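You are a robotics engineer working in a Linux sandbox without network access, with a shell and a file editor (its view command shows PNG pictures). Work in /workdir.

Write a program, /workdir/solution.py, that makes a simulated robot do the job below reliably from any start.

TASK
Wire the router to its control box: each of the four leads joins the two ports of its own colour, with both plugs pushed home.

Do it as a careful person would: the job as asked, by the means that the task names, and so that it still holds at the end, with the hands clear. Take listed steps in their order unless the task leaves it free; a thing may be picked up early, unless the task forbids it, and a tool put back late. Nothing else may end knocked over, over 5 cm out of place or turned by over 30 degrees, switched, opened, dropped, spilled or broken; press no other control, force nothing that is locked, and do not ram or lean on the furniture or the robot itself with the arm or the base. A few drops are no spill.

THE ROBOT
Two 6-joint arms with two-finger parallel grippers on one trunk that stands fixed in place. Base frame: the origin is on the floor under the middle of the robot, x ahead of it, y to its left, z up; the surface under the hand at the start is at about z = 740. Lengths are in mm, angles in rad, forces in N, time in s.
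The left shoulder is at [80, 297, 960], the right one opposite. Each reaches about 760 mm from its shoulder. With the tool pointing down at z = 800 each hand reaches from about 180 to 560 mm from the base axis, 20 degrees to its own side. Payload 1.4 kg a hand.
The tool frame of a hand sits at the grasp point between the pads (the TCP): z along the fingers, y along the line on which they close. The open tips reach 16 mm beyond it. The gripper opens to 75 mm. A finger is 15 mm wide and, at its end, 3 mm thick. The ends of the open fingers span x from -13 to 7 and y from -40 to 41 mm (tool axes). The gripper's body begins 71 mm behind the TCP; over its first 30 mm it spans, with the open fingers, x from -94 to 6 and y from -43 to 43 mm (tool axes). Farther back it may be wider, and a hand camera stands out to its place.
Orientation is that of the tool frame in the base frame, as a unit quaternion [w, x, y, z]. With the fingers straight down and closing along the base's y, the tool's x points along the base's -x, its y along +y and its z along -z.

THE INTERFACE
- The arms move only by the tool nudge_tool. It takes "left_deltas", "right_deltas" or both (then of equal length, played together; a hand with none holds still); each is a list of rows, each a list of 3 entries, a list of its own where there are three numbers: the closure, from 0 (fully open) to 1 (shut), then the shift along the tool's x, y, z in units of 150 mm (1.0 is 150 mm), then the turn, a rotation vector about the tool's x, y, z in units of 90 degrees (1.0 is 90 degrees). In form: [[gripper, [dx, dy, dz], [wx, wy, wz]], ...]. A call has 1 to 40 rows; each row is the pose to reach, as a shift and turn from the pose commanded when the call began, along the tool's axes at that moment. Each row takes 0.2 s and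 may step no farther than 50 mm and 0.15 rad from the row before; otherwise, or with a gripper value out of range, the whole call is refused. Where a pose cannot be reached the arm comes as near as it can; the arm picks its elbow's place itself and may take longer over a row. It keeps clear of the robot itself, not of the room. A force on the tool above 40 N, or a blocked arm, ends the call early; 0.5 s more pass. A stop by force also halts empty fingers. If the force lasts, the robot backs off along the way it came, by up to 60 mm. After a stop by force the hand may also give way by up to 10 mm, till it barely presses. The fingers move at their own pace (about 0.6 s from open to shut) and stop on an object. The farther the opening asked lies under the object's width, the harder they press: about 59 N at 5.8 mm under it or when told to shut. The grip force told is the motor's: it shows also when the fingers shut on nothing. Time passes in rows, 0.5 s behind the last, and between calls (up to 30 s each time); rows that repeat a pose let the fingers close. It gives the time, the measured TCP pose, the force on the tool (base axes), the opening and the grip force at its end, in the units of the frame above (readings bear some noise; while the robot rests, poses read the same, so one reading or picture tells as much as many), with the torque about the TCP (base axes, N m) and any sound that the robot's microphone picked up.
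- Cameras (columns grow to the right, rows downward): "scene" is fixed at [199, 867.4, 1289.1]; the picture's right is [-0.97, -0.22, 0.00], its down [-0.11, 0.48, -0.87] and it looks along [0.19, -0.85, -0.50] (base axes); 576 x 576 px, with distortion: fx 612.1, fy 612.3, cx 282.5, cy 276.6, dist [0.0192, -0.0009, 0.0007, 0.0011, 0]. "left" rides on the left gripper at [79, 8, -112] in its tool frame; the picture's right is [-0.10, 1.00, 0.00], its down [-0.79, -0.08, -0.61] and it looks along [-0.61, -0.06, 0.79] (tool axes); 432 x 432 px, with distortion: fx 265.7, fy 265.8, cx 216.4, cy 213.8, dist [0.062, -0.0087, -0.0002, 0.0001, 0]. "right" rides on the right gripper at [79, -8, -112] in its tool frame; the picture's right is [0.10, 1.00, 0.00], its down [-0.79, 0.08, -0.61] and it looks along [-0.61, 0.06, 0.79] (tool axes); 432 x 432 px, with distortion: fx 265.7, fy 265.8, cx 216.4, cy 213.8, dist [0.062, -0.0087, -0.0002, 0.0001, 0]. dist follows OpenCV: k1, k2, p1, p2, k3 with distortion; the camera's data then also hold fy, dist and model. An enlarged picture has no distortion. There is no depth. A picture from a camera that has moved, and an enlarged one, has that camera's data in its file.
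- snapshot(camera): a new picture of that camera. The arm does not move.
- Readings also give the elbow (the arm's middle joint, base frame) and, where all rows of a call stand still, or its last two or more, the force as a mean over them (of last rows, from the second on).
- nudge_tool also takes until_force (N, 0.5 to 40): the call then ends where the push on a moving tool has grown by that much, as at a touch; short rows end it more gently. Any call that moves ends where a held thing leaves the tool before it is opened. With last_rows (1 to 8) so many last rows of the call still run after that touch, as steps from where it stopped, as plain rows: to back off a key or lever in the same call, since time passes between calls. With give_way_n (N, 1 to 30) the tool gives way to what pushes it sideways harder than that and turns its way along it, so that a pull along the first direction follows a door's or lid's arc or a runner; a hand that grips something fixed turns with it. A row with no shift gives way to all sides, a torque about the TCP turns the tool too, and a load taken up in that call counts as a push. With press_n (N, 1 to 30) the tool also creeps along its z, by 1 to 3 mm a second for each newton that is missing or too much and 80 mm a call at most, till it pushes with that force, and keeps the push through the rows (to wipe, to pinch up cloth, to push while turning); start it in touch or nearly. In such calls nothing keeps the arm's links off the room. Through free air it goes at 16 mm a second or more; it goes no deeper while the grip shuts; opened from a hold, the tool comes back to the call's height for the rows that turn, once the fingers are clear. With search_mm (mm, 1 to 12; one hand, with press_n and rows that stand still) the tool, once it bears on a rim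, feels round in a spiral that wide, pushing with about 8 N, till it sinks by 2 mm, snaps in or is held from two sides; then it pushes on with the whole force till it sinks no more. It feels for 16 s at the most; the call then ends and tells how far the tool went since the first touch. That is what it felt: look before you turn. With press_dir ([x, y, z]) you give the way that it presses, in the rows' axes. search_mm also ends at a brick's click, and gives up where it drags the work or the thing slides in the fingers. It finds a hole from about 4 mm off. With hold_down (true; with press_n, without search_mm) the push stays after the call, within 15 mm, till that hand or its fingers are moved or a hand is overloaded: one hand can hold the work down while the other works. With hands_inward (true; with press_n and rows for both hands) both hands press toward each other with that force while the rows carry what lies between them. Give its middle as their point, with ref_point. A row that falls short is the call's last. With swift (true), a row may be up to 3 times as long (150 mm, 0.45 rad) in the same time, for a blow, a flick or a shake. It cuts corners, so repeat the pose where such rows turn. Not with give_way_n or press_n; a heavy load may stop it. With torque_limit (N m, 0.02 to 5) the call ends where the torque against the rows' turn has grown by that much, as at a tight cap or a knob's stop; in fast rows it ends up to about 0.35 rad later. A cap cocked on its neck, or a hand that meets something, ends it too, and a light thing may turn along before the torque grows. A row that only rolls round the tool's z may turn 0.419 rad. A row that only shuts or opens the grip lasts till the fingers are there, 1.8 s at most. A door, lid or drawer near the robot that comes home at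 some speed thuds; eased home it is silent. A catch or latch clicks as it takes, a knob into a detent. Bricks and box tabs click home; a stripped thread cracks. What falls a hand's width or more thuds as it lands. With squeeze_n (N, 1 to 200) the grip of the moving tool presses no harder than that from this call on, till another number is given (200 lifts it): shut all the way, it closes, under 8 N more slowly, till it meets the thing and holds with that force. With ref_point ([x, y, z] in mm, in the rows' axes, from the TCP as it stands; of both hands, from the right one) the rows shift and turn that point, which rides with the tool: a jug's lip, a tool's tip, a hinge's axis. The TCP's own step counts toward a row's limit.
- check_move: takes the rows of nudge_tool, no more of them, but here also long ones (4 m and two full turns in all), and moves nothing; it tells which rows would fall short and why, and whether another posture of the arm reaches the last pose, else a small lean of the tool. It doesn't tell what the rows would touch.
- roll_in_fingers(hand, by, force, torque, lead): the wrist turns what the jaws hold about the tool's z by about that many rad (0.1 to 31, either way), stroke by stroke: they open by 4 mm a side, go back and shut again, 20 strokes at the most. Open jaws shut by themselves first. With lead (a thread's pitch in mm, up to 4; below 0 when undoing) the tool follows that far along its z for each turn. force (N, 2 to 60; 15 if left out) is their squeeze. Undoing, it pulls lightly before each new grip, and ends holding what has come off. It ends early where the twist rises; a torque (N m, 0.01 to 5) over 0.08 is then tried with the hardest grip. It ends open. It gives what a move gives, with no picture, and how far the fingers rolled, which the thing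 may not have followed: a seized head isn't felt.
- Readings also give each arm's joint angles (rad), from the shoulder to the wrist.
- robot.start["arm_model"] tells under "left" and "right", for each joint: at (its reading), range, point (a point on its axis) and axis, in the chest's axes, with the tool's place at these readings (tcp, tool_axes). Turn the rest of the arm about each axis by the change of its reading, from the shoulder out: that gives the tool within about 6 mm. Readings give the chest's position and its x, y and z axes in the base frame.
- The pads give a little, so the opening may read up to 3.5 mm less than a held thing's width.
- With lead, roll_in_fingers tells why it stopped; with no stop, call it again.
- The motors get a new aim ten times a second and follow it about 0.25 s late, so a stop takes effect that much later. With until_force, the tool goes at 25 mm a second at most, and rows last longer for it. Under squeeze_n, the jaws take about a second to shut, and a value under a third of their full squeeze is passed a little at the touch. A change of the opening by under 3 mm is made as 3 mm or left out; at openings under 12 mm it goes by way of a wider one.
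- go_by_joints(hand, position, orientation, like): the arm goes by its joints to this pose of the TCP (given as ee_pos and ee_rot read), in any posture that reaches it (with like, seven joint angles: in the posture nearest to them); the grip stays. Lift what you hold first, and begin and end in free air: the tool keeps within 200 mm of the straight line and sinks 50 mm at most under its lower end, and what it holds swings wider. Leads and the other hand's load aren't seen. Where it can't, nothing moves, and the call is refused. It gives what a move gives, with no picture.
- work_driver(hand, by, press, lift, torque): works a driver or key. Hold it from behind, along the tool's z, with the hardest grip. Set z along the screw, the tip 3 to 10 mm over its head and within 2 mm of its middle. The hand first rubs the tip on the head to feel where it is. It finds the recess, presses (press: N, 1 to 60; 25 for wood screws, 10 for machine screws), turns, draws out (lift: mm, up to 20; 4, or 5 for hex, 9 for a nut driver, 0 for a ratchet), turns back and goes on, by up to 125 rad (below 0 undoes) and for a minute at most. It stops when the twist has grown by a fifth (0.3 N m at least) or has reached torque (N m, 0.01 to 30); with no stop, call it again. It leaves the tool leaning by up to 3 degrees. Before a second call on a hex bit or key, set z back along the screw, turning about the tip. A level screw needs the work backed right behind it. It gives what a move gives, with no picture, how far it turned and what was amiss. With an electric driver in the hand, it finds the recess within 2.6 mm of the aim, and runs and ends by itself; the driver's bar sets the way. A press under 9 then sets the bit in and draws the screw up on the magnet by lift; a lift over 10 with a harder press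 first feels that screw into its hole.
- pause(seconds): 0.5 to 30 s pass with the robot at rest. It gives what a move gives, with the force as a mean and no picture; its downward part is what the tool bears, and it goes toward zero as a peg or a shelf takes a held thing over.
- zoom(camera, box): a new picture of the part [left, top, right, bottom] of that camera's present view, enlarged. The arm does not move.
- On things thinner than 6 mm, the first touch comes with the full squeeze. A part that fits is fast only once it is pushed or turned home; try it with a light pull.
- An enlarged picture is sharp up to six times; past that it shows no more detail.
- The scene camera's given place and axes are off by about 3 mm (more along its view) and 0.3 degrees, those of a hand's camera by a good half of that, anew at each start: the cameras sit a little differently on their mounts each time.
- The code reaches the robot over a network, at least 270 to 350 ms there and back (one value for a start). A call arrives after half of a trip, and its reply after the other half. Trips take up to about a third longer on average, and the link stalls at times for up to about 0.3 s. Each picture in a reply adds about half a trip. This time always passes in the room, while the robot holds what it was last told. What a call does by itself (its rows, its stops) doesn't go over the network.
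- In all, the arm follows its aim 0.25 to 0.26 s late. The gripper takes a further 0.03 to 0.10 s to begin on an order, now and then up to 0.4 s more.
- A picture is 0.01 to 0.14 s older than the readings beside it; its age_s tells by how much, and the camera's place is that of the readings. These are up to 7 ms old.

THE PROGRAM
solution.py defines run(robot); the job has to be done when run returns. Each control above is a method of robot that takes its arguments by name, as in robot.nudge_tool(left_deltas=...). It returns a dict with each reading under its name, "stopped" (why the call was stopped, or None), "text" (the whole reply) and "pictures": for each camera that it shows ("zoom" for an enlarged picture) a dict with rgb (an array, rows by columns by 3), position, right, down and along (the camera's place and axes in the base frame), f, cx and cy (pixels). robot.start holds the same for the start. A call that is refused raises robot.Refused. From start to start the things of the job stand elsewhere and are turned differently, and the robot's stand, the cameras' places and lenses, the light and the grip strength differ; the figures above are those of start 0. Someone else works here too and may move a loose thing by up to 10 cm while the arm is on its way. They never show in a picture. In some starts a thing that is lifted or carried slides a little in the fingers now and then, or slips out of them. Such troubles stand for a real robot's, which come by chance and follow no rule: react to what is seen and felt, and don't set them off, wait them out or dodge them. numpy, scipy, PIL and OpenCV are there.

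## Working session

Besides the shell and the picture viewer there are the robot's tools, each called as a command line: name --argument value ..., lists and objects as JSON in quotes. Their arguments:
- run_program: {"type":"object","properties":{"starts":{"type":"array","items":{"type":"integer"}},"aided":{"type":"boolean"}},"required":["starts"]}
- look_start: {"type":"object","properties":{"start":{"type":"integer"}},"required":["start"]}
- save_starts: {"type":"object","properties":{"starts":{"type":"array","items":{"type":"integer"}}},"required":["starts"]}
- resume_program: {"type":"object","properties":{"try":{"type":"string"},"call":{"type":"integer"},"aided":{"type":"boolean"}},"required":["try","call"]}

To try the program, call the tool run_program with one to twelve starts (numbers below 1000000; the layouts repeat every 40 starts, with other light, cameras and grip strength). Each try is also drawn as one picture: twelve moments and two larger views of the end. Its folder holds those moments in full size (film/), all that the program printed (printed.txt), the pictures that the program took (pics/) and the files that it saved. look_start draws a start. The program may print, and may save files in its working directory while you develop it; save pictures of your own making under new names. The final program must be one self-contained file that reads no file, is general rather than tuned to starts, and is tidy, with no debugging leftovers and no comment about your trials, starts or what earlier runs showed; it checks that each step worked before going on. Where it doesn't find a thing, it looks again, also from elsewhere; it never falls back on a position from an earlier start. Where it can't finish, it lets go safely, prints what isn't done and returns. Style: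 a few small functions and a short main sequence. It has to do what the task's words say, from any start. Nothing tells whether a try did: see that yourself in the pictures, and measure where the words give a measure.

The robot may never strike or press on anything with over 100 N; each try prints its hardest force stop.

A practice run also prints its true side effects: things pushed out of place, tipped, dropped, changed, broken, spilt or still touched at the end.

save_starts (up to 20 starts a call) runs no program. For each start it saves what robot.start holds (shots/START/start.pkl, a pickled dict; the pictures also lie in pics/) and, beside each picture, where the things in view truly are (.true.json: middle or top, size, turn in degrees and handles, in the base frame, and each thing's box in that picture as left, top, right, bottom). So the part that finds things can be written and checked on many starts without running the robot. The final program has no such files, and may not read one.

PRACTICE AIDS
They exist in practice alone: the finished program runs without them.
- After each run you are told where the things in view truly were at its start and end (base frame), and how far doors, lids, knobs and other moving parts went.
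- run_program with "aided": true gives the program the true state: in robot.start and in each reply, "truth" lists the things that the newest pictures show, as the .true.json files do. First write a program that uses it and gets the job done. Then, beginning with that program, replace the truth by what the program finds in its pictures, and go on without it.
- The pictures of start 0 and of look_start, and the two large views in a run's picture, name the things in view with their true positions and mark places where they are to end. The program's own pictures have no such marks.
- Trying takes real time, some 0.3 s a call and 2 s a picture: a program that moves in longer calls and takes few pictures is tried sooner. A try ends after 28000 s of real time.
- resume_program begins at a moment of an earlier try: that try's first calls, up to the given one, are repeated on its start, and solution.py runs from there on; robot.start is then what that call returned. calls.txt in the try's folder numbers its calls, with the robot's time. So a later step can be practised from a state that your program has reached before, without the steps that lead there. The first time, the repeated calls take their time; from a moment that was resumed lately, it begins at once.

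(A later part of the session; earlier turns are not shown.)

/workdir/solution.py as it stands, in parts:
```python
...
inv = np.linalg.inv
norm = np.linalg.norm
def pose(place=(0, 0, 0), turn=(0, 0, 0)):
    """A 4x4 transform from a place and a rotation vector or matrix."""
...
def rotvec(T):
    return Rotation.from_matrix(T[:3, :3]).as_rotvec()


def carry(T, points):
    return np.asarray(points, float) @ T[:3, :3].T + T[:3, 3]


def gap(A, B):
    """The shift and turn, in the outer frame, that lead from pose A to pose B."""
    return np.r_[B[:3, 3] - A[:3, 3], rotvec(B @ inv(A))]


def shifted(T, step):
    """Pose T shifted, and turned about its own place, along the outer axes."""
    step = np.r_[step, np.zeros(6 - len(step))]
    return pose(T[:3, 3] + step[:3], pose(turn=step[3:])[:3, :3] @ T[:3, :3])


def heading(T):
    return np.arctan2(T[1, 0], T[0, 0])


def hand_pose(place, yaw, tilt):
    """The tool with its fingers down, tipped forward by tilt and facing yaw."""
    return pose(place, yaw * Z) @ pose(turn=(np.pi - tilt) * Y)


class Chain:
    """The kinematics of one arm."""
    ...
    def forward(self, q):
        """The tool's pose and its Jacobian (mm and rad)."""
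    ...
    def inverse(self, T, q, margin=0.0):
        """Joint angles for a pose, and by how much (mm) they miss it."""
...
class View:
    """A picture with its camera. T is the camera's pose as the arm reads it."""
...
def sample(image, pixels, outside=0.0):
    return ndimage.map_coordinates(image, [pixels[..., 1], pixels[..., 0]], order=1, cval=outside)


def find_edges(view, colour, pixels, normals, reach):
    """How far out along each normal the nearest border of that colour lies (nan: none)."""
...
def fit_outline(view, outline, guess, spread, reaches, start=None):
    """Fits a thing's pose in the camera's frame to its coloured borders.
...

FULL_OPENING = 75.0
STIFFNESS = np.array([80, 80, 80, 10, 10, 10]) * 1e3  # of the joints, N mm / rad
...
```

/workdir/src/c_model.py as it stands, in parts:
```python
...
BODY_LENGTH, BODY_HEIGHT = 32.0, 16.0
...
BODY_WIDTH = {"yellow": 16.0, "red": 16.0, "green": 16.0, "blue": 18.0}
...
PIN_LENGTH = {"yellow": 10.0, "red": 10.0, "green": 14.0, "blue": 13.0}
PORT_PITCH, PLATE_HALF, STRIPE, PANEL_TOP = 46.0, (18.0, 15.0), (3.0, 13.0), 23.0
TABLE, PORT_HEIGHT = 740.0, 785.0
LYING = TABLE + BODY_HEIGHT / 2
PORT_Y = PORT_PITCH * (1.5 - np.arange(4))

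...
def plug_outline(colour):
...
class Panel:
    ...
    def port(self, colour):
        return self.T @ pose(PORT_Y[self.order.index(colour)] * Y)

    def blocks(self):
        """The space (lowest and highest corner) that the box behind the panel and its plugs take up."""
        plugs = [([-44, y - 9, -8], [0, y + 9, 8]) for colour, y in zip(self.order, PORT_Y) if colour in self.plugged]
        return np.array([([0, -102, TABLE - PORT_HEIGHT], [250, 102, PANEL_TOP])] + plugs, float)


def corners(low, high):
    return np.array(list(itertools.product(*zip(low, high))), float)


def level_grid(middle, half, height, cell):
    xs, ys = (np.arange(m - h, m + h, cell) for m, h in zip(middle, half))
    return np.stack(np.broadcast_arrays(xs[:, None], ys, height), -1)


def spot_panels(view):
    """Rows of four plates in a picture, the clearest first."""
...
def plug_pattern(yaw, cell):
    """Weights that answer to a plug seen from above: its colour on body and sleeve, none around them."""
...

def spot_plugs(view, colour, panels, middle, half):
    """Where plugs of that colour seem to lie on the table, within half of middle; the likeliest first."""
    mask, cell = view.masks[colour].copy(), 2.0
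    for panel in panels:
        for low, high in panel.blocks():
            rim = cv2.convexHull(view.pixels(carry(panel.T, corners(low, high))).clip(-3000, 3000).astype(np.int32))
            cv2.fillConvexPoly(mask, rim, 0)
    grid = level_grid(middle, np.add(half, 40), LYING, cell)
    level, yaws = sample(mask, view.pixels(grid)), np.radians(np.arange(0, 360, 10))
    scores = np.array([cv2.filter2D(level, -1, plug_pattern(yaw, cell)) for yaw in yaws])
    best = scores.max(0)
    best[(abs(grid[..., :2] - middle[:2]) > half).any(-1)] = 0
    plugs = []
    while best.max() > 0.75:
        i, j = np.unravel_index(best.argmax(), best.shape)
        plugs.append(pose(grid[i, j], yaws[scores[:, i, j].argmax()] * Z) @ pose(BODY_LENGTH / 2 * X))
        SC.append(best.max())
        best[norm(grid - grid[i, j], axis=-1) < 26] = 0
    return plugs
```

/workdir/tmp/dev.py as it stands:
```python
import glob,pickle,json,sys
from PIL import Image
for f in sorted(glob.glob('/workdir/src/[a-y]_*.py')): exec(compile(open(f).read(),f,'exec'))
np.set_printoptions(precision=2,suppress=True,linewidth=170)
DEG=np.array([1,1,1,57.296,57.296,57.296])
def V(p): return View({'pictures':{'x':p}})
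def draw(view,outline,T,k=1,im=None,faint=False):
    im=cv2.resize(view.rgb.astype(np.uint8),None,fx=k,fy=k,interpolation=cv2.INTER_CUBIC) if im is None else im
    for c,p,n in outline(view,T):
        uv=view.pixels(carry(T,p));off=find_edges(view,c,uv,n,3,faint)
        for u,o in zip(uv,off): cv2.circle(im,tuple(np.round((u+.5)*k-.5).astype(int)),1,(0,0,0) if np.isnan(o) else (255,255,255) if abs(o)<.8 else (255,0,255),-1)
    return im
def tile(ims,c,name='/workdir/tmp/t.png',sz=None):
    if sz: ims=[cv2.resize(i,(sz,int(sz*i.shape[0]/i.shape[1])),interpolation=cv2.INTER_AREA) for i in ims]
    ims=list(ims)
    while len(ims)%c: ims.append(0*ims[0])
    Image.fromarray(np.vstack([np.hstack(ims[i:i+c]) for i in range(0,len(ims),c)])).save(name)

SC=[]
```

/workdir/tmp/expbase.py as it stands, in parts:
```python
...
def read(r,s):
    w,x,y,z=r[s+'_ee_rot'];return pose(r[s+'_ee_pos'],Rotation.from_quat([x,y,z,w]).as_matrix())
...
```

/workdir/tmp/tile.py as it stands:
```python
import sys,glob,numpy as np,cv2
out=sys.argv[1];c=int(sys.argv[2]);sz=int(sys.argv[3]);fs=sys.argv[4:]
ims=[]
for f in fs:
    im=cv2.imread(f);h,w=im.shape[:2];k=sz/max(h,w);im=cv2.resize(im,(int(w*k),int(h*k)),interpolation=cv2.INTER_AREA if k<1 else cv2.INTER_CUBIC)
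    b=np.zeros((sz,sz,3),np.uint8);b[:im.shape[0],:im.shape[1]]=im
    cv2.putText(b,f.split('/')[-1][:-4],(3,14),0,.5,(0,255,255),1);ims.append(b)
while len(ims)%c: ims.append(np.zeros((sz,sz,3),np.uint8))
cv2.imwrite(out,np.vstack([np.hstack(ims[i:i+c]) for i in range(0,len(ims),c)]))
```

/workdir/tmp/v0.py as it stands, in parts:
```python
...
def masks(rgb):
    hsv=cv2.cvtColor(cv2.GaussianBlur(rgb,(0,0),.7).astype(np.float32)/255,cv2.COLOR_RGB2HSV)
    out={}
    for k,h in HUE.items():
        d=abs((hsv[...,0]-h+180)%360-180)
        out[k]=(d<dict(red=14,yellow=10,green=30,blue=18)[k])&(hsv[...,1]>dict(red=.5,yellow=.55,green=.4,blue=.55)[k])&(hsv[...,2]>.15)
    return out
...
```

```bash
cd /workdir; python3 - <<'E'
s=open('src/c_model.py').read()
s=s[:s.index('def spot_plugs')]+'''def spot_plugs(view, colour, middle, half, hidden=()):
    """Where plugs of that colour seem to lie on the table within half of middle, the likeliest first.

    hidden lists the corners of things that are to be overlooked.
    """
    mask, cell = view.masks[colour].copy(), 2.0
    for points in hidden:
        cv2.fillConvexPoly(mask, cv2.convexHull(view.pixels(points).clip(-3000, 3000).astype(np.int32)), 0)
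    grid = level_grid(middle, np.add(half, 40), LYING, cell)
    level, yaws = sample(mask, view.pixels(grid)), np.radians(np.arange(0, 360, 10))
    scores = np.array([cv2.filter2D(level, -1, plug_pattern(yaw, cell)) for yaw in yaws])
    best = scores.max(0) * (abs(grid[..., :2] - middle[:2]) <= half).all(-1)
    plugs = []
    while best.max() > 0.7 and len(plugs) < 4:
        i, j = np.unravel_index(best.argmax(), best.shape)
        plugs.append(pose(grid[i, j], yaws[scores[:, i, j].argmax()] * Z) @ inv(MIDDLE))
        away = norm(grid - grid[i, j], axis=-1)
        best[(away < 24) | (away < 70) & (best < 1)] = 0
    return plugs


def aim_at_panel(view, panel, T):
    """Turns a rough panel pose about the camera until its plates cover their colours in the picture."""
    score, reach = 0, int(0.24 * view.f[0])
    for colour, y in zip(panel.order, PORT_Y):
        plate = np.zeros(view.size[::-1], np.float32)
        for grow, weight in ((5, -0.8), (0, 1)):
            half = np.r_[0, np.add(PLATE_HALF, grow)]
            cv2.fillConvexPoly(plate, cv2.convexHull(view.pixels(carry(T, corners(-half, half) + y * Y)).astype(np.int32)), weight)
        score = score + cv2.matchTemplate(np.pad(view.masks[colour], reach), plate, cv2.TM_CCORR)
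    shift = np.array(cv2.minMaxLoc(score)[3]) - reach
    ray = carry(inv(view.T), T[:3, 3])
    return view.T @ pose(np.r_[shift / view.f * ray[2], 0]) @ inv(view.T) @ T
'''
s=s.replace("PORT_Y = PORT","MIDDLE = pose(-BODY_LENGTH / 2 * X)\nPORT_Y = PORT")
s=s.replace('"""Turns a rough panel pose about the camera until its plates cover their colours in the picture."""','"""Shifts a rough panel pose across the picture until its plates cover their colours."""')
open('src/c_model.py','w').write(s)
E
cat > src/d_arm.py <<'E'


# ---------------------------------------------------------------- the arms

FULL_OPENING = 75.0
STIFFNESS = np.array([80, 80, 80, 10, 10, 10]) * 1e3  # of the joints, N mm / rad
SLACK = np.array([7, 18, 15, 14, 7, 6]) * 1e-3  # how far friction holds a joint behind its order, rad


class Setback(Exception):
    """A step did not work out, so the plug has to be looked for anew."""


class Arm:
    """One arm, ordered joint by joint so that friction and softness can be made up for."""

    def __init__(self, robot, side):
        self.robot, self.side, self.chain = robot, side, Chain(robot.start, side)
        self.sign = 1 if side == "left" else -1
        self.opening, self.error, self.parked = FULL_OPENING, np.eye(4), False
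        self.take(robot.start)
        self.slacken()
        self.lens = View({"pictures": {side: robot.start["pictures"][side]}})
        self.camera = inv(self.T) @ self.lens.T

    def take(self, reply):
        w, x, y, z = reply[self.side + "_ee_rot"]
        self.T = pose(reply[self.side + "_ee_pos"], Rotation.from_quat([x, y, z, w]).as_matrix())
        self.q = self.chain.inverse(self.T, np.array(reply[self.side + "_joint angles"])[Chain.JOINTS])[0]
        self.width, self.heard, self.reply = reply[self.side + "_width"], reply.get("heard") or "", reply

    def slacken(self):
        """After a stop, the robot's order is the measured pose."""
        self.order, self.way, self.load, self.synced = self.q.copy(), np.zeros(6), np.zeros(6), False

    def sync(self):
        """Gives the present order anew as an absolute pose, since nudges only add to the last."""
        if not self.synced:
            T = self.chain.forward(self.order)[0]
            x, y, z, w = Rotation.from_matrix(T[:3, :3]).as_quat()
            self.take(self.robot.go_by_joints(hand=self.side, position=T[:3, 3].tolist(), orientation=[w, x, y, z]))
            self.synced = True

    def play(self, orders, **options):
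        """Plays joint orders, one a row. False if the robot stopped on the way."""
        steps, self.error, self.parked = [], np.eye(4), False
        for order in np.clip(orders, *self.chain.range.T):
            last = steps[-1] if steps else self.order
            step = gap(self.chain.forward(last)[0], self.chain.forward(order)[0])
            count = int(max(norm(step[:3]) / 45, norm(step[3:]) / 0.135)) + 1
            steps += list(np.linspace(last, order, count + 1)[1:])
        for first in range(0, len(steps), 40):
            origin, part = inv(self.chain.forward(self.order)[0]), steps[first:first + 40]
            rows = [[1 - self.opening / FULL_OPENING, (D[:3, 3] / 150).tolist(), (rotvec(D) * 2 / np.pi).tolist()]
                    for D in (origin @ self.chain.forward(order)[0] for order in part)]
            self.take(self.robot.nudge_tool(**{self.side + "_deltas": rows}, **options))
            self.order = part[-1]
            if self.reply["stopped"]:
                say(self, 'STOP')  #D
                self.slacken()
                return False
        return True

    def travel(self, *goals, speed=40.0):
        """Moves along straight lines, by speed mm a row, leading each joint by its slack."""
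        T, q, orders = self.T, self.q, []
        for goal in goals:
            step = gap(T, goal)
            count = int(max(norm(step[:3]) / speed, norm(step[3:]) / 0.11)) + 1
            for k in range(1, count + 1):
                q, last = self.chain.inverse(shifted(T, step * k / count), q, 0.03)[0], q
                self.way = np.where(abs(q - last) > 1e-3, np.sign(q - last), self.way)
                orders.append(q + self.way * SLACK)
            T = goal
        self.load = np.zeros(6)
        return self.play(orders + orders[-1:] * 3)

    def adjust(self, step, force=(0, 0, 0), gain=0.9):
        """Shifts and turns the tool a little while it pushes with force."""
        J = self.chain.forward(self.q)[1]
        weight = np.array([1, 1, 1, 100, 100, 100])
        A = J * weight[:, None]
        change = gain * np.linalg.solve(A.T @ A + 30 * np.eye(6), A.T @ (weight * step))
        way = np.where(abs(change) > 1e-3, np.sign(change), self.way)
        change = np.where(way * change > 0, change, 0)
        load = J[:3].T @ force / STIFFNESS
        order = self.order + change + 0.8 * (way - self.way) * SLACK + load - self.load
        ramp = np.linspace(self.order, order, int(abs(load - self.load).max() / 0.04) + 2)[1:]
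        self.way, self.load = way, load
        return self.play([*ramp, order, order])

    def settle(self, goal, tolerance):
        for _ in range(3):
            step = gap(self.T, goal)
            if max(norm(step[:3]), 50 * norm(step[3:])) > tolerance:
                self.adjust(step)

    def grip(self, opening):
        self.opening = opening
        self.play([self.order] * 5)

    def reaches(self, *goals):
        """Whether the tool can take these poses with room to spare in the joints."""
        q = self.chain.at
        for goal in goals[:1] + goals:
            q, miss = self.chain.inverse(goal, q, 0.09)
            if miss > 0.5 and goal is not goals[0]:
                return False
        return self.chain.inverse(goals[0], q, 0.09)[1] < 0.5

    def look(self, points=None, margin=0):
        """A picture, enlarged to the given points."""
        if points is None:
            view = View(self.robot.snapshot(camera=self.side))
        else:
            self.lens.T = self.error @ self.T @ self.camera
            pixels = np.clip(self.lens.pixels(points), 0, self.lens.size)
            half = np.clip(np.ptp(pixels, axis=0).max() / 2 + margin, 36, self.lens.size.min() / 2)
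            middle = np.clip((pixels.min(0) + pixels.max(0)) / 2, half, self.lens.size - half)
            view = View(self.robot.zoom(camera=self.side, box=np.r_[middle - half, middle + half].round().tolist()))
        view.T = self.error @ self.T @ self.camera
        return view

    def rise(self, *goals):
        """Goes up above everything on the table, and from there to the goals."""
        up = shifted(self.T, max(SAFE_HEIGHT - self.T[2, 3], 0) * Z)
        if not self.synced:
            self.travel(up)
            self.sync()
        self.opening = FULL_OPENING if self.T[2, 3] > SAFE_HEIGHT - 20 else self.opening
        return self.travel(up, *goals)

    def park(self):
        if not self.parked:
            self.parked = self.rise(hand_pose((290, 470 * self.sign, 1010), 0.3 * self.sign, 0.1))
E
cat > src/e_find.py <<'E'


# ---------------------------------------------------------------- finding things

def plug_corners(plug):
    return carry(plug, corners((-44, -9, -8), (8, 9, 8)))


def overlook(arm, x, y):
    """Takes a wide picture of the table in front of a panel at about x, y."""
    arm.rise(hand_pose((250, y, 1020), 0, np.arctan2(x - 135, 315) - 0.56))
    if arm.width < FULL_OPENING - 5:
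        arm.grip(FULL_OPENING)
    return arm.look()


def measure_panel(arm, view, panel, rough):
    """Measures a panel from above, and learns from it how the camera truly leans."""
    rough = aim_at_panel(view, panel, rough)
    rough = fit_outline(view, panel.outline, rough, [30, 30, 30, 0.1, 0.1, 0.1], 6)[0]
    close = arm.look(carry(rough, corners((-45, -100, -15), (15, 100, 23))))
    T, share = fit_outline(close, panel.outline, rough, [30, 30, 30, 0.1, 0.1, 0.1], 10)
    draw(close, panel.outline, T, 'panel'); print('panel', panel.order, round(share, 2), show(T))  #D
    if share < 0.4:
        return None
    eye, error = view.T[:3, 3], np.eye(4)
    for _ in range(3):
        slopes = np.cross([T[:3, 3] - eye, T[:3, 1]], Z)[:, :2]
        turn = np.r_[np.linalg.solve(slopes, [PORT_HEIGHT - T[2, 3], -T[2, 1]]), 0]
        turn = pose(eye, turn) @ pose(-eye)
        T, error = turn @ T, turn @ error
    arm.error, view.T, close.T = error, error @ view.T, error @ close.T
    panel.T = pose(T[:3, 3], heading(T) * Z)
    print('   levelled', show(T), 'by', np.degrees(rotvec(error)))  #D
    return close


def find_panel(arm, other, known):
    """Finds the outermost panel on the arm's side that is not yet known."""
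    other.park()
    for x, y in ((540, 160), (540, 300), (500, 20), (460, 200), (620, 200)):
        view = overlook(arm, x, y * arm.sign)
        for panel in sorted(spot_panels(view), key=lambda panel: -arm.sign * panel.T[1, 3]):
            if all(norm(panel.T[:3, 3] - old.T[:3, 3]) > 150 for old in known):
                if measure_panel(arm, view, panel, panel.T):
                    panel.arm = arm
                    return panel
    raise Setback("a panel was not found")


def survey(arms, panel, aside=0):
    """A wide picture of the table before a panel and a close one of its ports, with the lean taken out."""
    next(arm for arm in arms if arm is not panel.arm).park()
    view = overlook(panel.arm, panel.T[0, 3], panel.T[1, 3] + aside)
    return view, measure_panel(panel.arm, view, panel, panel.T)


def measure_plug(view, colour, rough, reach):
    """The pose of a lying plug, tried both ways round, and the share of its outline that matched."""
    outline, spread = plug_outline(colour), [15, 15, 15, 0.07, 0.07, 0.3]
    T, share = fit_outline(view, outline, rough, spread, reach)
    if share < 0.85:
        flipped = fit_outline(view, outline, rough @ MIDDLE @ pose(turn=np.pi * Z) @ inv(MIDDLE), spread, reach)
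        if flipped[1] > share + 0.05:
            T, share = flipped
    draw(view, outline, T, 'plug'); print('plug', colour, round(share, 2), show(T), 'from', show(rough))  #D
    return T, share


def find_plug(arms, panels, panel, colour):
    """The loose plug of that colour that lies farthest toward the panel's side."""
    for viewed, aside in itertools.product([panel] + [p for p in panels if p is not panel], (0, 110, -110)):
        view = survey(arms, viewed, aside * viewed.arm.sign)[0]
        hidden = [carry(p.T, corners(low - margin, high + margin)) for p in panels for low, high in p.blocks()
                  for margin in [np.array([2, 2, 2] if p is viewed else [15, 30, 5])]]
        spots = spot_plugs(view, colour, viewed.T[:3, 3] - 130 * X, (190, 380), hidden)
        best = []
        for rough in spots:
            if best and (rough[1, 3] - best[0][1, 3]) * panel.arm.sign < 100:
                continue
            plug, share = measure_plug(viewed.arm.look(plug_corners(rough), 12), colour, rough, 16)
            if share > 0.5 and abs(plug[2, 3] - LYING) < 25:
                best = [pose(np.r_[plug[:2, 3], LYING], heading(plug) * Z)]
        if best:
            return best[0]
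    raise Setback("no loose plug was seen")
E
cat > src/f_job.py <<'E'


# ---------------------------------------------------------------- plugging

TILT = np.radians(32)
GRASP = hand_pose((-23, 0, 12.5), 0, TILT)  # the tool in the frame of the plug it holds


def hand_points(opening):
    """Points on the fingers, the gripper's body and the camera, in the tool's frame."""
    rims = [(8, -5, opening / 2 + 3, 16), (8, -35, opening / 2 + 12, -25), (6, -70, opening / 2 + 25, -70),
            (6, -94, 45, -72), (100, 65, 30, -97)]
    return np.array([(x, y, z) for back, front, half, z in rims
                     for x in np.linspace(back, front, 4) for y in (-half, 0, half)])


def clearance(points, panels):
    """How near the points come to the boxes and to what is plugged into them."""
    return min(np.maximum(low - local, local - high).max(1).min()
               for panel in panels for local in [carry(inv(panel.T), points)] for low, high in panel.blocks())


def grasps(arm, plug, panels, lift=0):
    """Ways to take a lying plug, as (cost, swing, tool pose in the plug's frame, opening).

    The hand may stand swung against the plug, which the closing fingers then turn.
    """
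    for swing in np.radians([0, 8, -8, 15, -15, 22, -22, 30, -30, 38, -38, 45, -45]):
        grasp, opening = MIDDLE @ pose(lift * Z, swing * Z) @ inv(MIDDLE) @ GRASP, 30 + 14 * abs(swing)
        if arm.reaches(plug @ grasp, shifted(plug @ grasp, 60 * Z)):
            room = clearance(carry(plug @ grasp, hand_points(opening)), panels)
            yield np.degrees(abs(swing)) + 6 * max(10 - room, 0), swing, grasp, opening


def choose_arm(arms, plug, port, panels):
    """The arm that takes the plug most easily, best one that also reaches the port."""
    costs = {}
    for arm in arms:
        at_port = arm.reaches(*(port @ pose(x * X) @ GRASP for x in (-70, 30)))
        far = 10 * (arm.sign * (port[1, 3] + plug[1, 3]) < 0)
        costs[arm] = (min((way[0] for way in grasps(arm, plug, panels)), default=np.inf) + far + 200 * (not at_port))
    print('costs', {a.side: round(c) if c < 1e9 else c for a, c in costs.items()})  #D
    arm = min(arms, key=costs.get)
    if costs[arm] == np.inf:
        raise Setback("the plug is out of reach")
    return arm, costs[arm] < 200


def pick(arm, colour, plug, panels, lift):
    """Closes in on a lying plug, looking again on the way down, and shuts the fingers on it."""
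    way = min(grasps(arm, plug, panels, lift), key=lambda way: way[0])
    arm.rise(shifted(plug @ way[2], 110 * Z))
    spots = spot_plugs(arm.look(plug_corners(plug), 60), colour, (plug @ MIDDLE)[:3, 3], (60, 60))
    if not spots:
        raise Setback("the plug is no longer there")
    plug = spots[0]
    for height, reach in ((40, 24), (15, 40), (0, 24)):
        plug, share = measure_plug(arm.look(plug_corners(plug), 12), colour, plug, reach)
        ways = [(abs(swing - way[1]) + cost, swing, *rest) for cost, swing, *rest in grasps(arm, plug, [] or panels, lift)]
        if share < 0.45 or not ways:
            raise Setback("the plug is not clearly seen")
        if height:
            way = min(ways, key=lambda way: way[0])
        arm.opening = way[3]
        goal = shifted(plug @ way[2], height * plug[:3, 2])
        if not arm.travel(goal, speed=max(height / 2, 8)):
            raise Setback("the hand met something")
        say(arm, 'down', height, 'swing', round(np.degrees(way[1])), gap(arm.T, goal) * DEG)  #D
    arm.settle(goal, 1.2)
    arm.grip(0)
    say(arm, 'shut', gap(arm.T, goal) * DEG)  #D
    return way[1]


def measure_held(arm, colour, held, view=None):
    """The plug's pose in the tool's frame, and whether it is there at all."""
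    if abs(arm.width + 1 - BODY_WIDTH[colour]) > 2.5:
        raise Setback("the plug is not in the fingers")
    reach, view = (6, view) if view else (40, arm.look(plug_corners(arm.T @ held), 12))
    T, share = fit_outline(view, plug_outline(colour), arm.T @ held, [4, 1.5, 4, 0.02, 0.1, 0.02], reach, 10)
    if reach > 6: draw(view, plug_outline(colour), T, 'held', True); print('held', round(share, 2), show(GRASP @ inv(arm.T) @ T))  #D
    if share < 0.3 and reach > 6:
        raise Setback("the plug is not seen in the fingers")
    return inv(arm.T) @ T, share


class Approach:
    """A held plug on its way into a port, both followed in the hand's pictures."""

    def __init__(self, arm, panel, colour, held):
        self.arm, self.panel, self.colour, self.held = arm, panel, colour, held
        self.place, self.tip = inv(panel.T) @ panel.port(colour), pose(PIN_LENGTH[colour] * X)
        view = arm.look()
        self.follow(view, aim_at_panel(view, panel, panel.T), 10)

    def follow(self, view, guess, reach):
        self.T, share = fit_outline(view, self.panel.outline, guess, [10, 10, 10, 0.1, 0.1, 0.1], reach)
        draw(view, self.panel.outline, self.T, 'port', keep=True); self.share = share  #D
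        if share < 0.15:
            raise Setback("the panel is not clearly seen")

    def look(self):
        """The pin's tip in the port's frame."""
        inward = -np.sign(self.place[1, 3]) * 20
        view = self.arm.look(carry(self.T @ self.place, corners((0, inward - 70, -15), (0, inward + 70, 23))))
        self.follow(view, self.T, 16)
        held, share = measure_held(self.arm, self.colour, self.held, view)
        draw(view, plug_outline(self.colour), self.arm.T @ held, 'both', True, over=True)  #D
        slip = gap(self.held, held)
        if share < 0.35 or max(norm(slip[:3]), 30 * norm(slip[3:])) > 1.5:
            self.held = measure_held(self.arm, self.colour, self.held)[0]
        tip = inv(self.T @ self.place) @ self.arm.T @ self.held @ self.tip
        say(self.arm, 'tip', show(tip), 'shares %.2f %.2f' % (self.share, share), 'slip', show(inv(self.held) @ held))  #D
        return tip[:3, 3]

    def goal(self, tip):
        """The tool's pose that puts the pin's tip there."""
        return self.T @ self.place @ pose(tip) @ inv(self.held @ self.tip)

    def line_up(self, offset):
        """Brings the tip right in front of the hole."""
        self.arm.travel(self.goal(offset - 12 * X), speed=10)
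        for _ in range(10):
            tip = self.look()
            miss = norm((tip - offset)[1:])
            if miss < 0.8 and tip[0] > -3.5 or tip[0] > 3:
                break
            self.arm.adjust(gap(self.arm.T, self.goal(offset - min(1.5 + 0.5 * miss + max(-tip[0] - 7, 0) / 2, 6) * X)))

    def push(self, offset):
        """Pushes ever harder until the plug snaps home. False if the pin does not enter."""
        length, tip = PIN_LENGTH[self.colour], offset
        for force in (6, 11, 16, 20, 24, 28, 31, 34):
            step = gap(self.arm.T, self.goal(offset + (tip[0] + 1) * X))
            self.arm.adjust(step, force * self.T[:3, 0], 0.6)
            heard = self.arm.heard
            tip = self.look()
            print('   force', force)  #D
            if tip[0] > length - 2.5 and heard or force > 25 and tip[0] > length - 1:
                return True
            if force > 10 and tip[0] < 2.5:
                break
        return False


def insert(arm, panel, colour, held):
    """Carries the held plug to its port and pushes it home."""
    front = panel.port(colour) @ pose((-PIN_LENGTH[colour] - 45, 0, 8)) @ inv(held)
    clear = shifted(arm.T, min(front[0, 3] + 10 - arm.T[0, 3], 0) * X)
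    if not arm.travel(clear, front, speed=20):
        raise Setback("the way to the port was cut short")
    approach = Approach(arm, panel, colour, held)
    approach.held = measure_held(arm, colour, held)[0]
    for offset in np.array([(0, 0, 0), (0, 0, 1.5), (0, 0, -1.5), (0, 1.5, 0), (0, -1.5, 0)]):
        approach.line_up(offset)
        home = approach.push(offset)
        arm.adjust(np.zeros(6))
        if home:
            return
    raise Setback("the plug does not go in")


def let_go(arm):
    arm.grip(max(arm.width + 13, 30))
    arm.travel(arm.T @ pose(-45 * Z), speed=12)


def put_down(arm, goal):
    arm.travel(shifted(goal, 25 * Z), goal, speed=15)
    let_go(arm)


def connect(arms, panels, panel, colour, attempt):
    """One try at taking a plug to its port."""
    plug = find_plug(arms, panels, panel, colour)
    arm, whole_way = choose_arm(arms, plug, panel.port(colour), panels)
    next(other for other in arms if other is not arm).park()
    try:
        swing = pick(arm, colour, plug, panels, 3 * (attempt % 2))
        taken = arm.T
        if abs(arm.width + 1 - BODY_WIDTH[colour]) > 1.5:
            arm.look(plug_corners(arm.T @ inv(GRASP)), 20)  #D
            if arm.width > 15 and swing:
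                arm.travel(shifted(taken, np.r_[0, 0, 2, 0, 0, 1.3 * swing]), speed=10)
            raise Setback("the fingers did not shut flat on the plug")
        arm.travel(shifted(taken, 50 * Z), speed=15)
        held = measure_held(arm, colour, inv(GRASP))[0]
        insert(arm, panel, colour, held)
        panel.plugged.add(colour)
    finally:
        if arm.opening == 0:
            let_go(arm)


def run(robot):
    arms, panels = [Arm(robot, "left"), Arm(robot, "right")], []
    for arm in arms:
        arm.sync()
    for arm, other in (arms, arms[::-1]):
        panels.append(find_panel(arm, other, panels))
    for colour in ("blue", "green", "red", "yellow"):
        for panel in panels:
            for attempt in range(3):
                try:
                    print('=====', colour, panel.arm.side, attempt)  #D
                    connect(arms, panels, panel, colour, attempt)
                    break
                except Setback as setback:
                    print('SETBACK', setback)
    for panel in panels:
        survey(arms, panel)
    for arm in arms:
        arm.park()
E
sed -i 's/^FULL_OPENING = 75.0/FULL_OPENING, SAFE_HEIGHT = 75.0, 880.0/' src/d_arm.py
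cat > tmp/dbg.py <<'E'


np.set_printoptions(precision=1,suppress=True,linewidth=200)
DEG=np.array([1,1,1,57.296,57.296,57.296])
NP=[0];IM=[None]
def show(T): return '(%.1f %.1f %.1f | %.1f %.1f %.1f)'%(*T[:3,3],*Rotation.from_matrix(T[:3,:3]).as_euler('xyz',degrees=True))
def draw(view,outline,T,tag,faint=False,keep=False,over=False):
    im=IM[0] if over else view.rgb.astype(np.uint8).copy()
    for c,p,n in outline(view,T):
        uv=view.pixels(carry(T,p));off=find_edges(view,c,uv,n,3,faint)
        for u,o in zip(uv,off): cv2.circle(im,tuple(np.round(u).clip(-9,999).astype(int)),1,(0,0,0) if np.isnan(o) else (255,255,255) if abs(o)<.8 else (255,0,255),-1)
    IM[0]=im
    if not over: NP[0]+=1
    cv2.imwrite('d%03d.jpg'%(NP[0]),im[...,::-1]);print('[%d]'%NP[0],end=' ') if not over else 0
def say(a,*k):
    r=a.reply;s=a.side
    print('%.0fs'%r['time'],s[0],*k,'F',np.array(r[s+'_contact_force']).round(),'w',a.width,r['stopped'] or '',a.heard)
E
cat > mk.sh <<'E'
cat src/[a-y]_*.py tmp/dbg.py > solution.py
E
sh mk.sh; python3 - <<'E'
exec(open('/workdir/tmp/dev.py').read())
st=pickle.load(open(f'/workdir/shots/0/start.pkl','rb'))
class R: start=st
for s in('left','right'):
    a=Arm(R,s)
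    for x in(460,490,540,620):
        print(s,x,[y for y in range(-400,501,50) if a.reaches(hand_pose((250, y, 1020), 0, np.arctan2(x - 135, 315) - 0.56))])
    print(a.reaches(hand_pose((290, 470 * a.sign, 1010), 0.3 * a.sign, 0.1)))
E
```

```text
left 460 [0, 50, 100, 150, 200, 250, 300, 350, 400, 450, 500]
left 490 [0, 50, 100, 150, 200, 250, 300, 350, 400, 450, 500]
left 540 [-50, 0, 50, 100, 150, 200, 250, 300, 350, 400, 450, 500]
left 620 [-50, 0, 50, 100, 150, 200, 250, 300, 350, 400, 450, 500]
True
right 460 [-400, -350, -300, -250, -200, -150, -100, -50, 0]
right 490 [-400, -350, -300, -250, -200, -150, -100, -50, 0]
right 540 [-400, -350, -300, -250, -200, -150, -100, -50, 0, 50]
right 620 [-400, -350, -300, -250, -200, -150, -100, -50, 0, 50]
True
```

run_program --starts '[0]'

```text
start 0: the program crashed; ended at 111 s after 49 calls; force stops 0; side effects: none; picture: runs/012_start0/film.png
truly, at the start (base frame, mm): yellow lead middle [353.0, 66.0, 744.0]; yellow plug middle [346.0, 326.0, 748.0], turned 3.0 degrees; yellow plug middle [347.0, -193.0, 748.0], turned 178.0 degrees; red lead middle [365.0, 166.0, 744.0]; red plug middle [347.0, 423.0, 748.0], turned 2.0 degrees; red plug middle [372.0, -92.0, 748.0], turned 178.0 degrees; green lead middle [412.0, 136.0, 743.0]; green plug middle [412.0, 398.0, 748.0], turned 0.0 degrees; green plug middle [414.0, -126.0, 748.0], turned -180.0 degrees; blue lead middle [488.0, 168.0, 743.0]; blue plug middle [494.0, 429.0, 748.0], turned -1.0 degrees; blue plug middle [484.0, -93.0, 748.0], turned 179.0 degrees; side slat middle [460.0, -406.0, 763.0], turned 0.0 degrees; side slat middle [460.0, -368.0, 763.0], turned 0.0 degrees; side slat middle [460.0, -330.0, 763.0], turned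 0.0 degrees; short divider middle [480.0, -275.0, 789.0], turned 0.0 degrees
truly, at the end (base frame, mm): yellow lead middle [353.0, 66.0, 744.0]; yellow plug middle [346.0, 326.0, 748.0], turned 3.0 degrees; yellow plug middle [347.0, -193.0, 748.0], turned 178.0 degrees; red lead middle [365.0, 166.0, 744.0]; red plug middle [347.0, 423.0, 748.0], turned 2.0 degrees; red plug middle [372.0, -92.0, 748.0], turned 178.0 degrees; green lead middle [412.0, 136.0, 743.0]; green plug middle [412.0, 398.0, 748.0], turned 0.0 degrees; green plug middle [414.0, -126.0, 748.0], turned -180.0 degrees; blue lead middle [484.0, 169.0, 743.0]; blue plug middle [494.0, 429.0, 748.0], turned -1.0 degrees; blue plug middle [481.0, -91.0, 748.0], turned -175.0 degrees; short divider middle [480.0, -229.0, 789.0], turned 0.0 degrees; short divider middle [480.0, -275.0, 789.0], turned 0.0 degrees; side slat middle [460.0, -330.0, 763.0], turned 0.0 degrees; end panel middle [650.0, -300.0, 885.0], turned 180.0 degrees
 | 0.0 0.0 -90.0)
costs {'left': 10, 'right': 15}
[8] plug blue 0.78 (488.5 -79.9 749.8 | -0.9 -1.2 89.0) from (488.0 -119.7 748.0 | 0.0 0.0 -90.0)
SETBACK the plug is not clearly seen
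===== blue left 2
[9] panel ('red', 'blue', 'green', 'yellow') 1.0 (546.8 -23.6 795.4 | 0.0 -1.5 -0.5)
   levelled (538.9 -23.8 785.0 | 0.0 -0.1 -0.5) by [-0.   1.5  0. ]
[10] plug blue 0.96 (485.3 -112.6 744.4 | -2.2 -0.2 -91.8) from (482.9 -109.8 748.0 | 0.0 0.0 -90.0)
costs {'left': 10, 'right': 15}
[11] plug blue 0.79 (487.9 -79.4 749.1 | -0.9 -1.4 88.9) from (487.8 -118.6 748.0 | 0.0 0.0 -90.0)
SETBACK the plug is not clearly seen
===== blue right 0
90s l STOP F [-9.  6.  5.] w 74.9 stopped in row 10 (left hand): the arm was blocked (hand on something outside); the commanded pose is now the measured one 
[12] panel ('blue', 'yellow', 'red', 'green') 0.57 (541.5 320.0 812.9 | 3.3 -0.8 -0.6)
   levelled (534.2 302.8 785.0 | 0.0 0.5 -0.5) by [-3.3  1.4  0. ]
[13] panel ('blue', 'yellow', 'red', 'green') 0.1 (560.1 311.7 818.5 | 3.1 -2.0 -1.8)
[14] plug blue 0.96 (494.6 -90.0 752.3 | 1.4 3.1 -87.2) from (496.2 -93.2 748.0 | 0.0 0.0 -90.0)
costs {'left': 8, 'right': 232}
Traceback (most recent call last):
  File "solution.py", line 774, in run
    connect(arms, panels, panel, colour, attempt)
    ~~~~~~~^^^^^^^^^^^^^^^^^^^^^^^^^^^^^^^^^^^^^^
  File "solution.py", line 747, in connect
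    swing = pick(arm, colour, plug, panels, 3 * (attempt % 2))
  File "solution.py", line 620, in pick
    arm.rise(shifted(plug @ way[2], 110 * Z))
    ~~~~~~~~^^^^^^^^^^^^^^^^^^^^^^^^^^^^^^^^^
  File "solution.py", line 478, in rise
    return self.travel(up, *goals)
           ~~~~~~~~~~~^^^^^^^^^^^^
  File "solution.py", line 423, in travel
    return self.play(orders + orders[-1:] * 3)
           ~~~~~~~~~^^^^^^^^^^^^^^^^^^^^^^^^^^
  File "solution.py", line 403, in play
    self.take(self.robot.nudge_tool(**{self.side + "_deltas": rows}, **options))
              ~~~~~~~~~~~~~~~~~~~~~^^^^^^^^^^^^^^^^^^^^^^^^^^^^^^^^^^^^^^^^^^^^
Refused: row 13 steps farther than a row can; nothing moved
```

```bash
cd /workdir; R=runs/012_start0; cut -c1-170 $R/printed.txt | head -40; python3 tmp/tile.py tmp/t.png 5 330 $R/d0*.jpg $(ls $R/pics/*_left.png $R/pics/*_right.png | grep -v 000_ | head -6)
```

```text
[1] panel ('red', 'blue', 'green', 'yellow') 0.72 (545.7 -16.7 787.4 | 0.9 -1.2 -0.3)
   levelled (541.5 -21.6 785.0 | 0.0 -0.4 -0.3) by [-0.9  0.8  0. ]
[2] panel ('blue', 'yellow', 'red', 'green') 1.0 (544.7 315.0 811.6 | 3.1 -0.6 -1.2)
   levelled (538.0 298.3 785.0 | 0.0 0.6 -1.2) by [-3.1  1.2  0. ]
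===== blue left 0
[3] panel ('red', 'blue', 'green', 'yellow') 1.0 (546.5 -23.4 794.6 | 0.1 -1.4 -0.4)
   levelled (539.3 -24.1 785.0 | 0.0 -0.0 -0.4) by [-0.1  1.3  0. ]
[4] plug blue 0.97 (485.6 -112.9 744.7 | -2.5 -0.3 -91.8) from (483.3 -114.1 748.0 | 0.0 0.0 -90.0)
costs {'left': 10, 'right': 15}
[5] plug blue 0.82 (488.0 -79.7 749.0 | -1.0 -1.2 88.9) from (488.1 -118.9 748.0 | 0.0 0.0 -90.0)
SETBACK the plug is not clearly seen
===== blue left 1
[6] panel ('red', 'blue', 'green', 'yellow') 1.0 (546.8 -23.6 795.4 | -0.1 -1.5 -0.4)
   levelled (539.0 -23.2 785.0 | -0.0 -0.0 -0.4) by [ 0.1  1.4 -0. ]
[7] plug blue 0.97 (485.6 -111.7 743.9 | -2.1 -0.2 -91.7) from (483.0 -113.2 748.0 | 0.0 0.0 -90.0)
costs {'left': 10, 'right': 15}
[8] plug blue 0.78 (488.5 -79.9 749.8 | -0.9 -1.2 89.0) from (488.0 -119.7 748.0 | 0.0 0.0 -90.0)
SETBACK the plug is not clearly seen
===== blue left 2
[9] panel ('red', 'blue', 'green', 'yellow') 1.0 (546.8 -23.6 795.4 | 0.0 -1.5 -0.5)
   levelled (538.9 -23.8 785.0 | 0.0 -0.1 -0.5) by [-0.   1.5  0. ]
[10] plug blue 0.96 (485.3 -112.6 744.4 | -2.2 -0.2 -91.8) from (482.9 -109.8 748.0 | 0.0 0.0 -90.0)
costs {'left': 10, 'right': 15}
[11] plug blue 0.79 (487.9 -79.4 749.1 | -0.9 -1.4 88.9) from (487.8 -118.6 748.0 | 0.0 0.0 -90.0)
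SETBACK the plug is not clearly seen
===== blue right 0
90s l STOP F [-9.  6.  5.] w 74.9 stopped in row 10 (left hand): the arm was blocked (hand on something outside); the commanded pose is now the measured one 
[12] panel ('blue', 'yellow', 'red', 'green') 0.57 (541.5 320.0 812.9 | 3.3 -0.8 -0.6)
   levelled (534.2 302.8 785.0 | 0.0 0.5 -0.5) by [-3.3  1.4  0. ]
[13] panel ('blue', 'yellow', 'red', 'green') 0.1 (560.1 311.7 818.5 | 3.1 -2.0 -1.8)
[14] plug blue 0.96 (494.6 -90.0 752.3 | 1.4 3.1 -87.2) from (496.2 -93.2 748.0 | 0.0 0.0 -90.0)
costs {'left': 8, 'right': 232}
Traceback (most recent call last):
  File "solution.py", line 774, in run
    connect(arms, panels, panel, colour, attempt)
    ~~~~~~~^^^^^^^^^^^^^^^^^^^^^^^^^^^^^^^^^^^^^^
```

View /workdir/tmp/t.png

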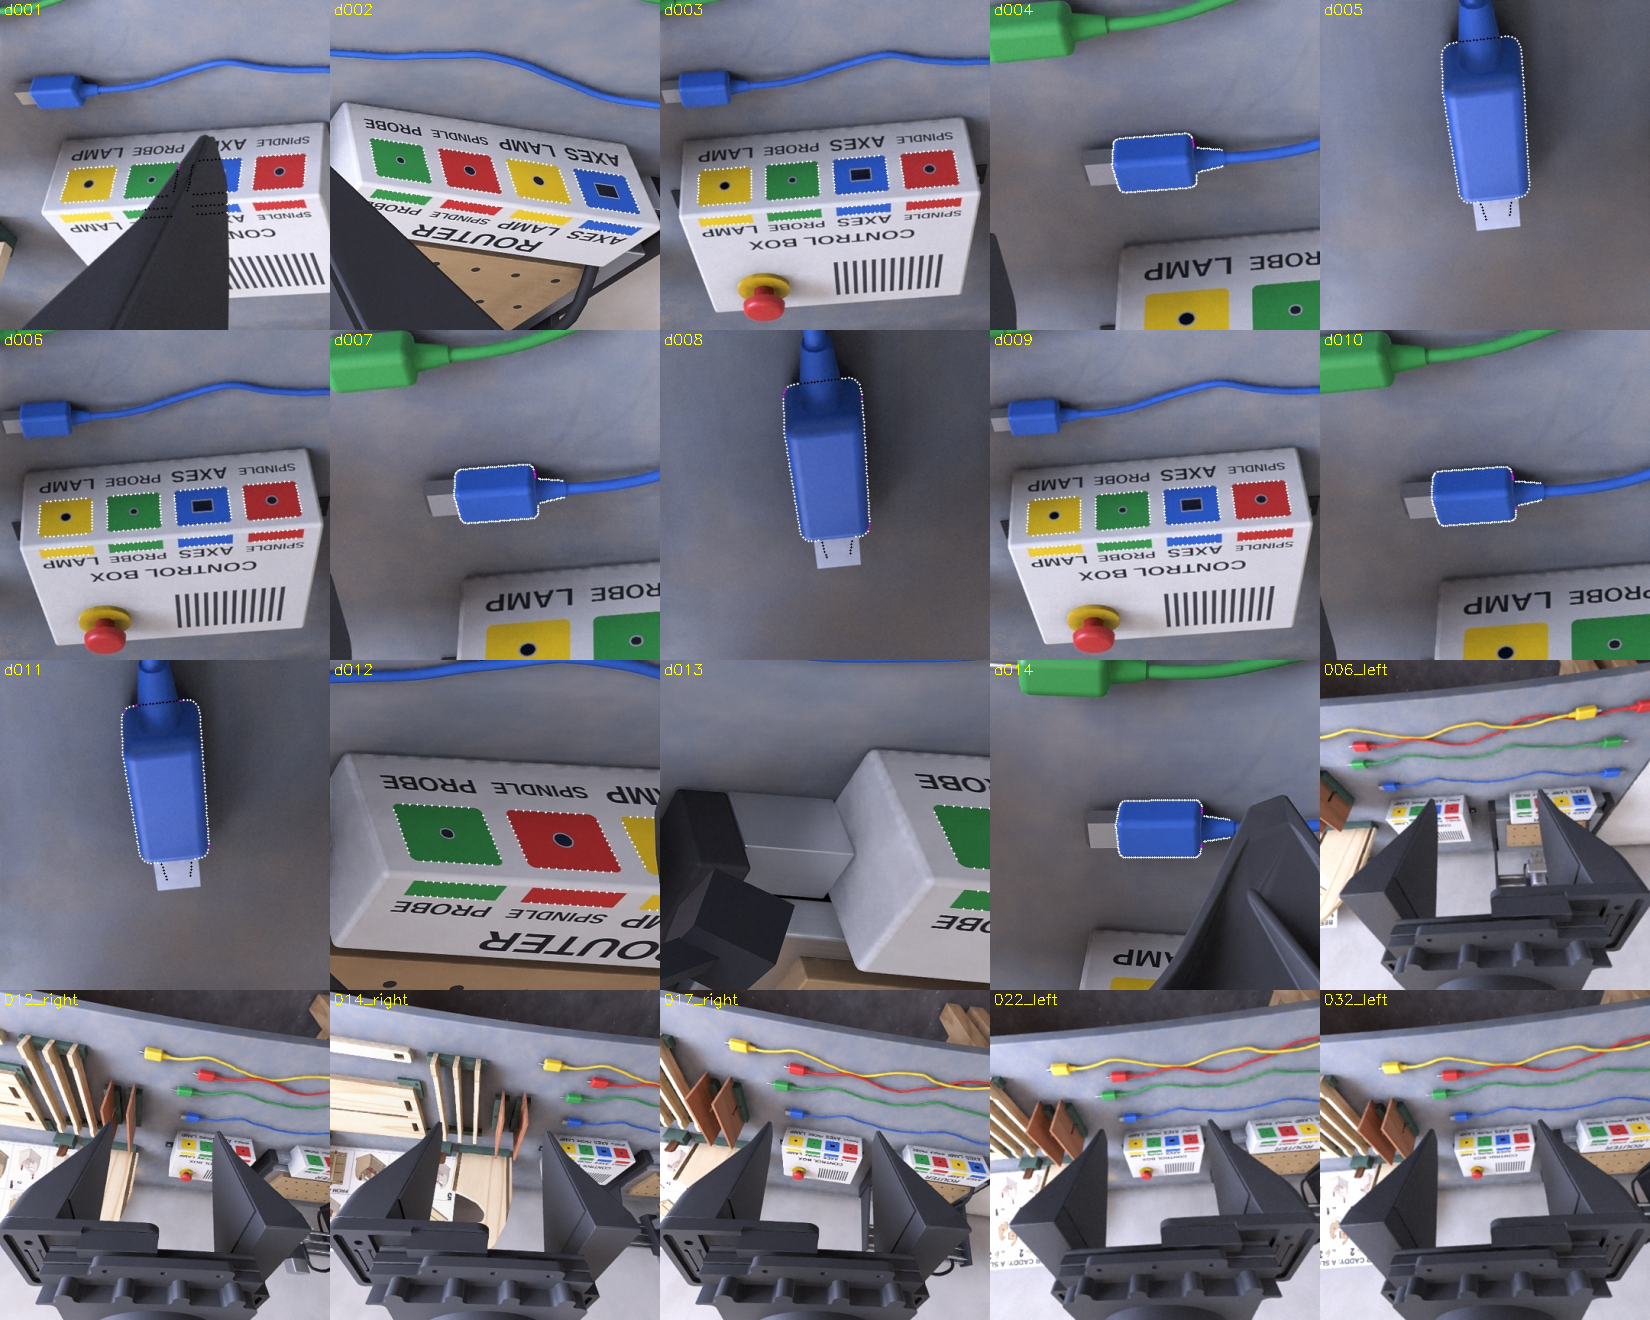

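View /workdir/runs/012_start0/film.png

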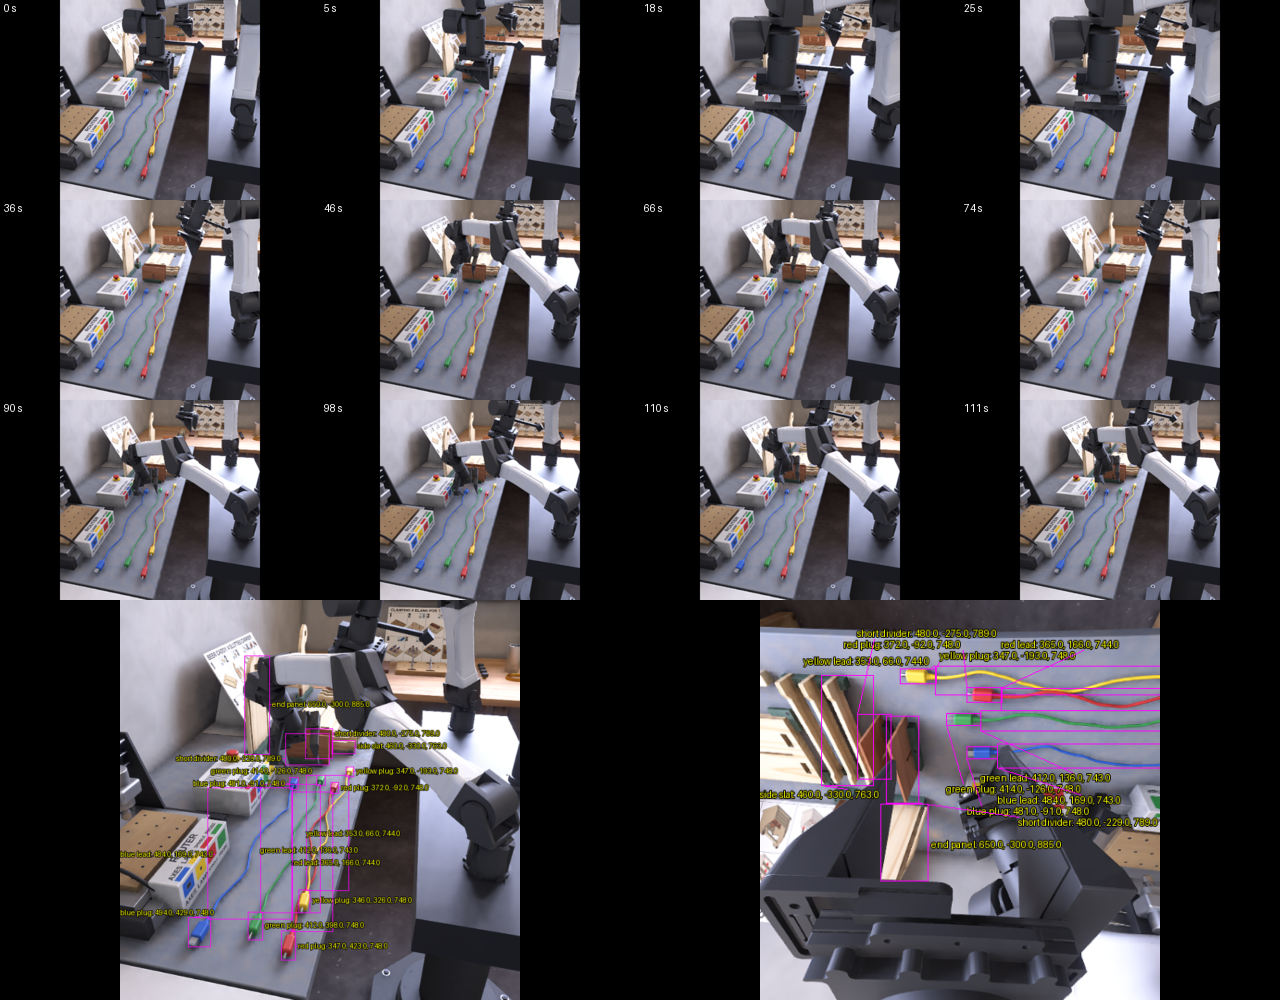

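```bash
cd /workdir; R=runs/012_start0; tail -16 $R/calls.txt | cut -c1-260; python3 - <<'E'
exec(open('/workdir/tmp/dev.py').read())
st=pickle.load(open(f'/workdir/shots/0/start.pkl','rb'))
class R: start=st
a=Arm(R,'left')
T=hand_pose((487,-88,870),-np.pi/2,TILT);q=a.chain.at
for i in range(3): q=a.chain.inverse(T,q)[0]
a.T,a.q=T,q
a.play=lambda o:[print(x,a.chain.forward(x)[0][:3,3]) for x in o]
a.synced=True;a.park()
E
```

```text
33 77.0 s zoom
34 84.1 s nudge_tool
35 84.4 s zoom
36 85.2 s zoom
37 90.4 s nudge_tool
38 94.2 s nudge_tool
39 94.5 s snapshot
40 95.2 s zoom
41 98.1 s nudge_tool
42 99.3 s go_by_joints
43 101.3 s nudge_tool
44 102.7 s nudge_tool
45 103.0 s snapshot
46 103.7 s zoom
47 106.6 s zoom
48 109.9 s nudge_tool
[ 0.67  1.16  0.44  1.14  1.14 -0.81] [484.83 -86.59 884.85]
[ 0.63  0.96  0.79  1.    1.18 -0.74] [480.04 -53.97 892.65]
[ 0.6   0.8   1.05  0.91  1.2  -0.67] [468.47 -22.74 899.37]
[ 0.57  0.68  1.23  0.86  1.23 -0.6 ] [457.01   8.39 906.13]
[ 0.53  0.57  1.37  0.83  1.25 -0.54] [445.6   39.46 912.9 ]
[ 0.48  0.48  1.48  0.82  1.27 -0.48] [434.23  70.49 919.68]
[ 0.43  0.39  1.57  0.86  1.3  -0.43] [416.81 104.31 925.36]
[ 0.38  0.31  1.65  0.88  1.32 -0.39] [405.32 134.94 932.3 ]
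[ 0.32  0.24  1.71  0.91  1.34 -0.35] [393.85 165.5  939.27]
[ 0.25  0.18  1.76  0.95  1.35 -0.33] [382.41 195.98 946.27]
[ 0.17  0.13  1.79  0.99  1.37 -0.3 ] [371.   226.38 953.32]
[ 0.09  0.08  1.81  1.04  1.39 -0.29] [359.63 256.7  960.41]
[-0.01  0.05  1.81  1.09  1.41 -0.28] [348.32 286.94 967.56]
[-0.1   0.03  1.77  1.14  1.43 -0.28] [344.39 317.89 982.38]
[-0.21  0.02  1.75  1.2   1.45 -0.3 ] [332.95 349.26 989.44]
[-0.31  0.06  1.72  1.24  1.47 -0.3 ] [322.53 380.41 987.47]
[-0.41  0.08  1.67  1.29  1.49 -0.31] [311.22 411.35 994.72]
[-0.52  0.11  1.61  1.33  1.52 -0.31] [ 299.91  442.28 1001.89]
[-0.61  0.15  1.54  1.38  1.55 -0.3 ] [ 288.75  472.68 1009.  ]
[-0.61  0.15  1.54  1.38  1.55 -0.3 ] [ 288.75  472.68 1009.  ]
[-0.61  0.15  1.54  1.38  1.55 -0.3 ] [ 288.75  472.68 1009.  ]
[-0.61  0.15  1.54  1.38  1.55 -0.3 ] [ 288.75  472.68 1009.  ]
```

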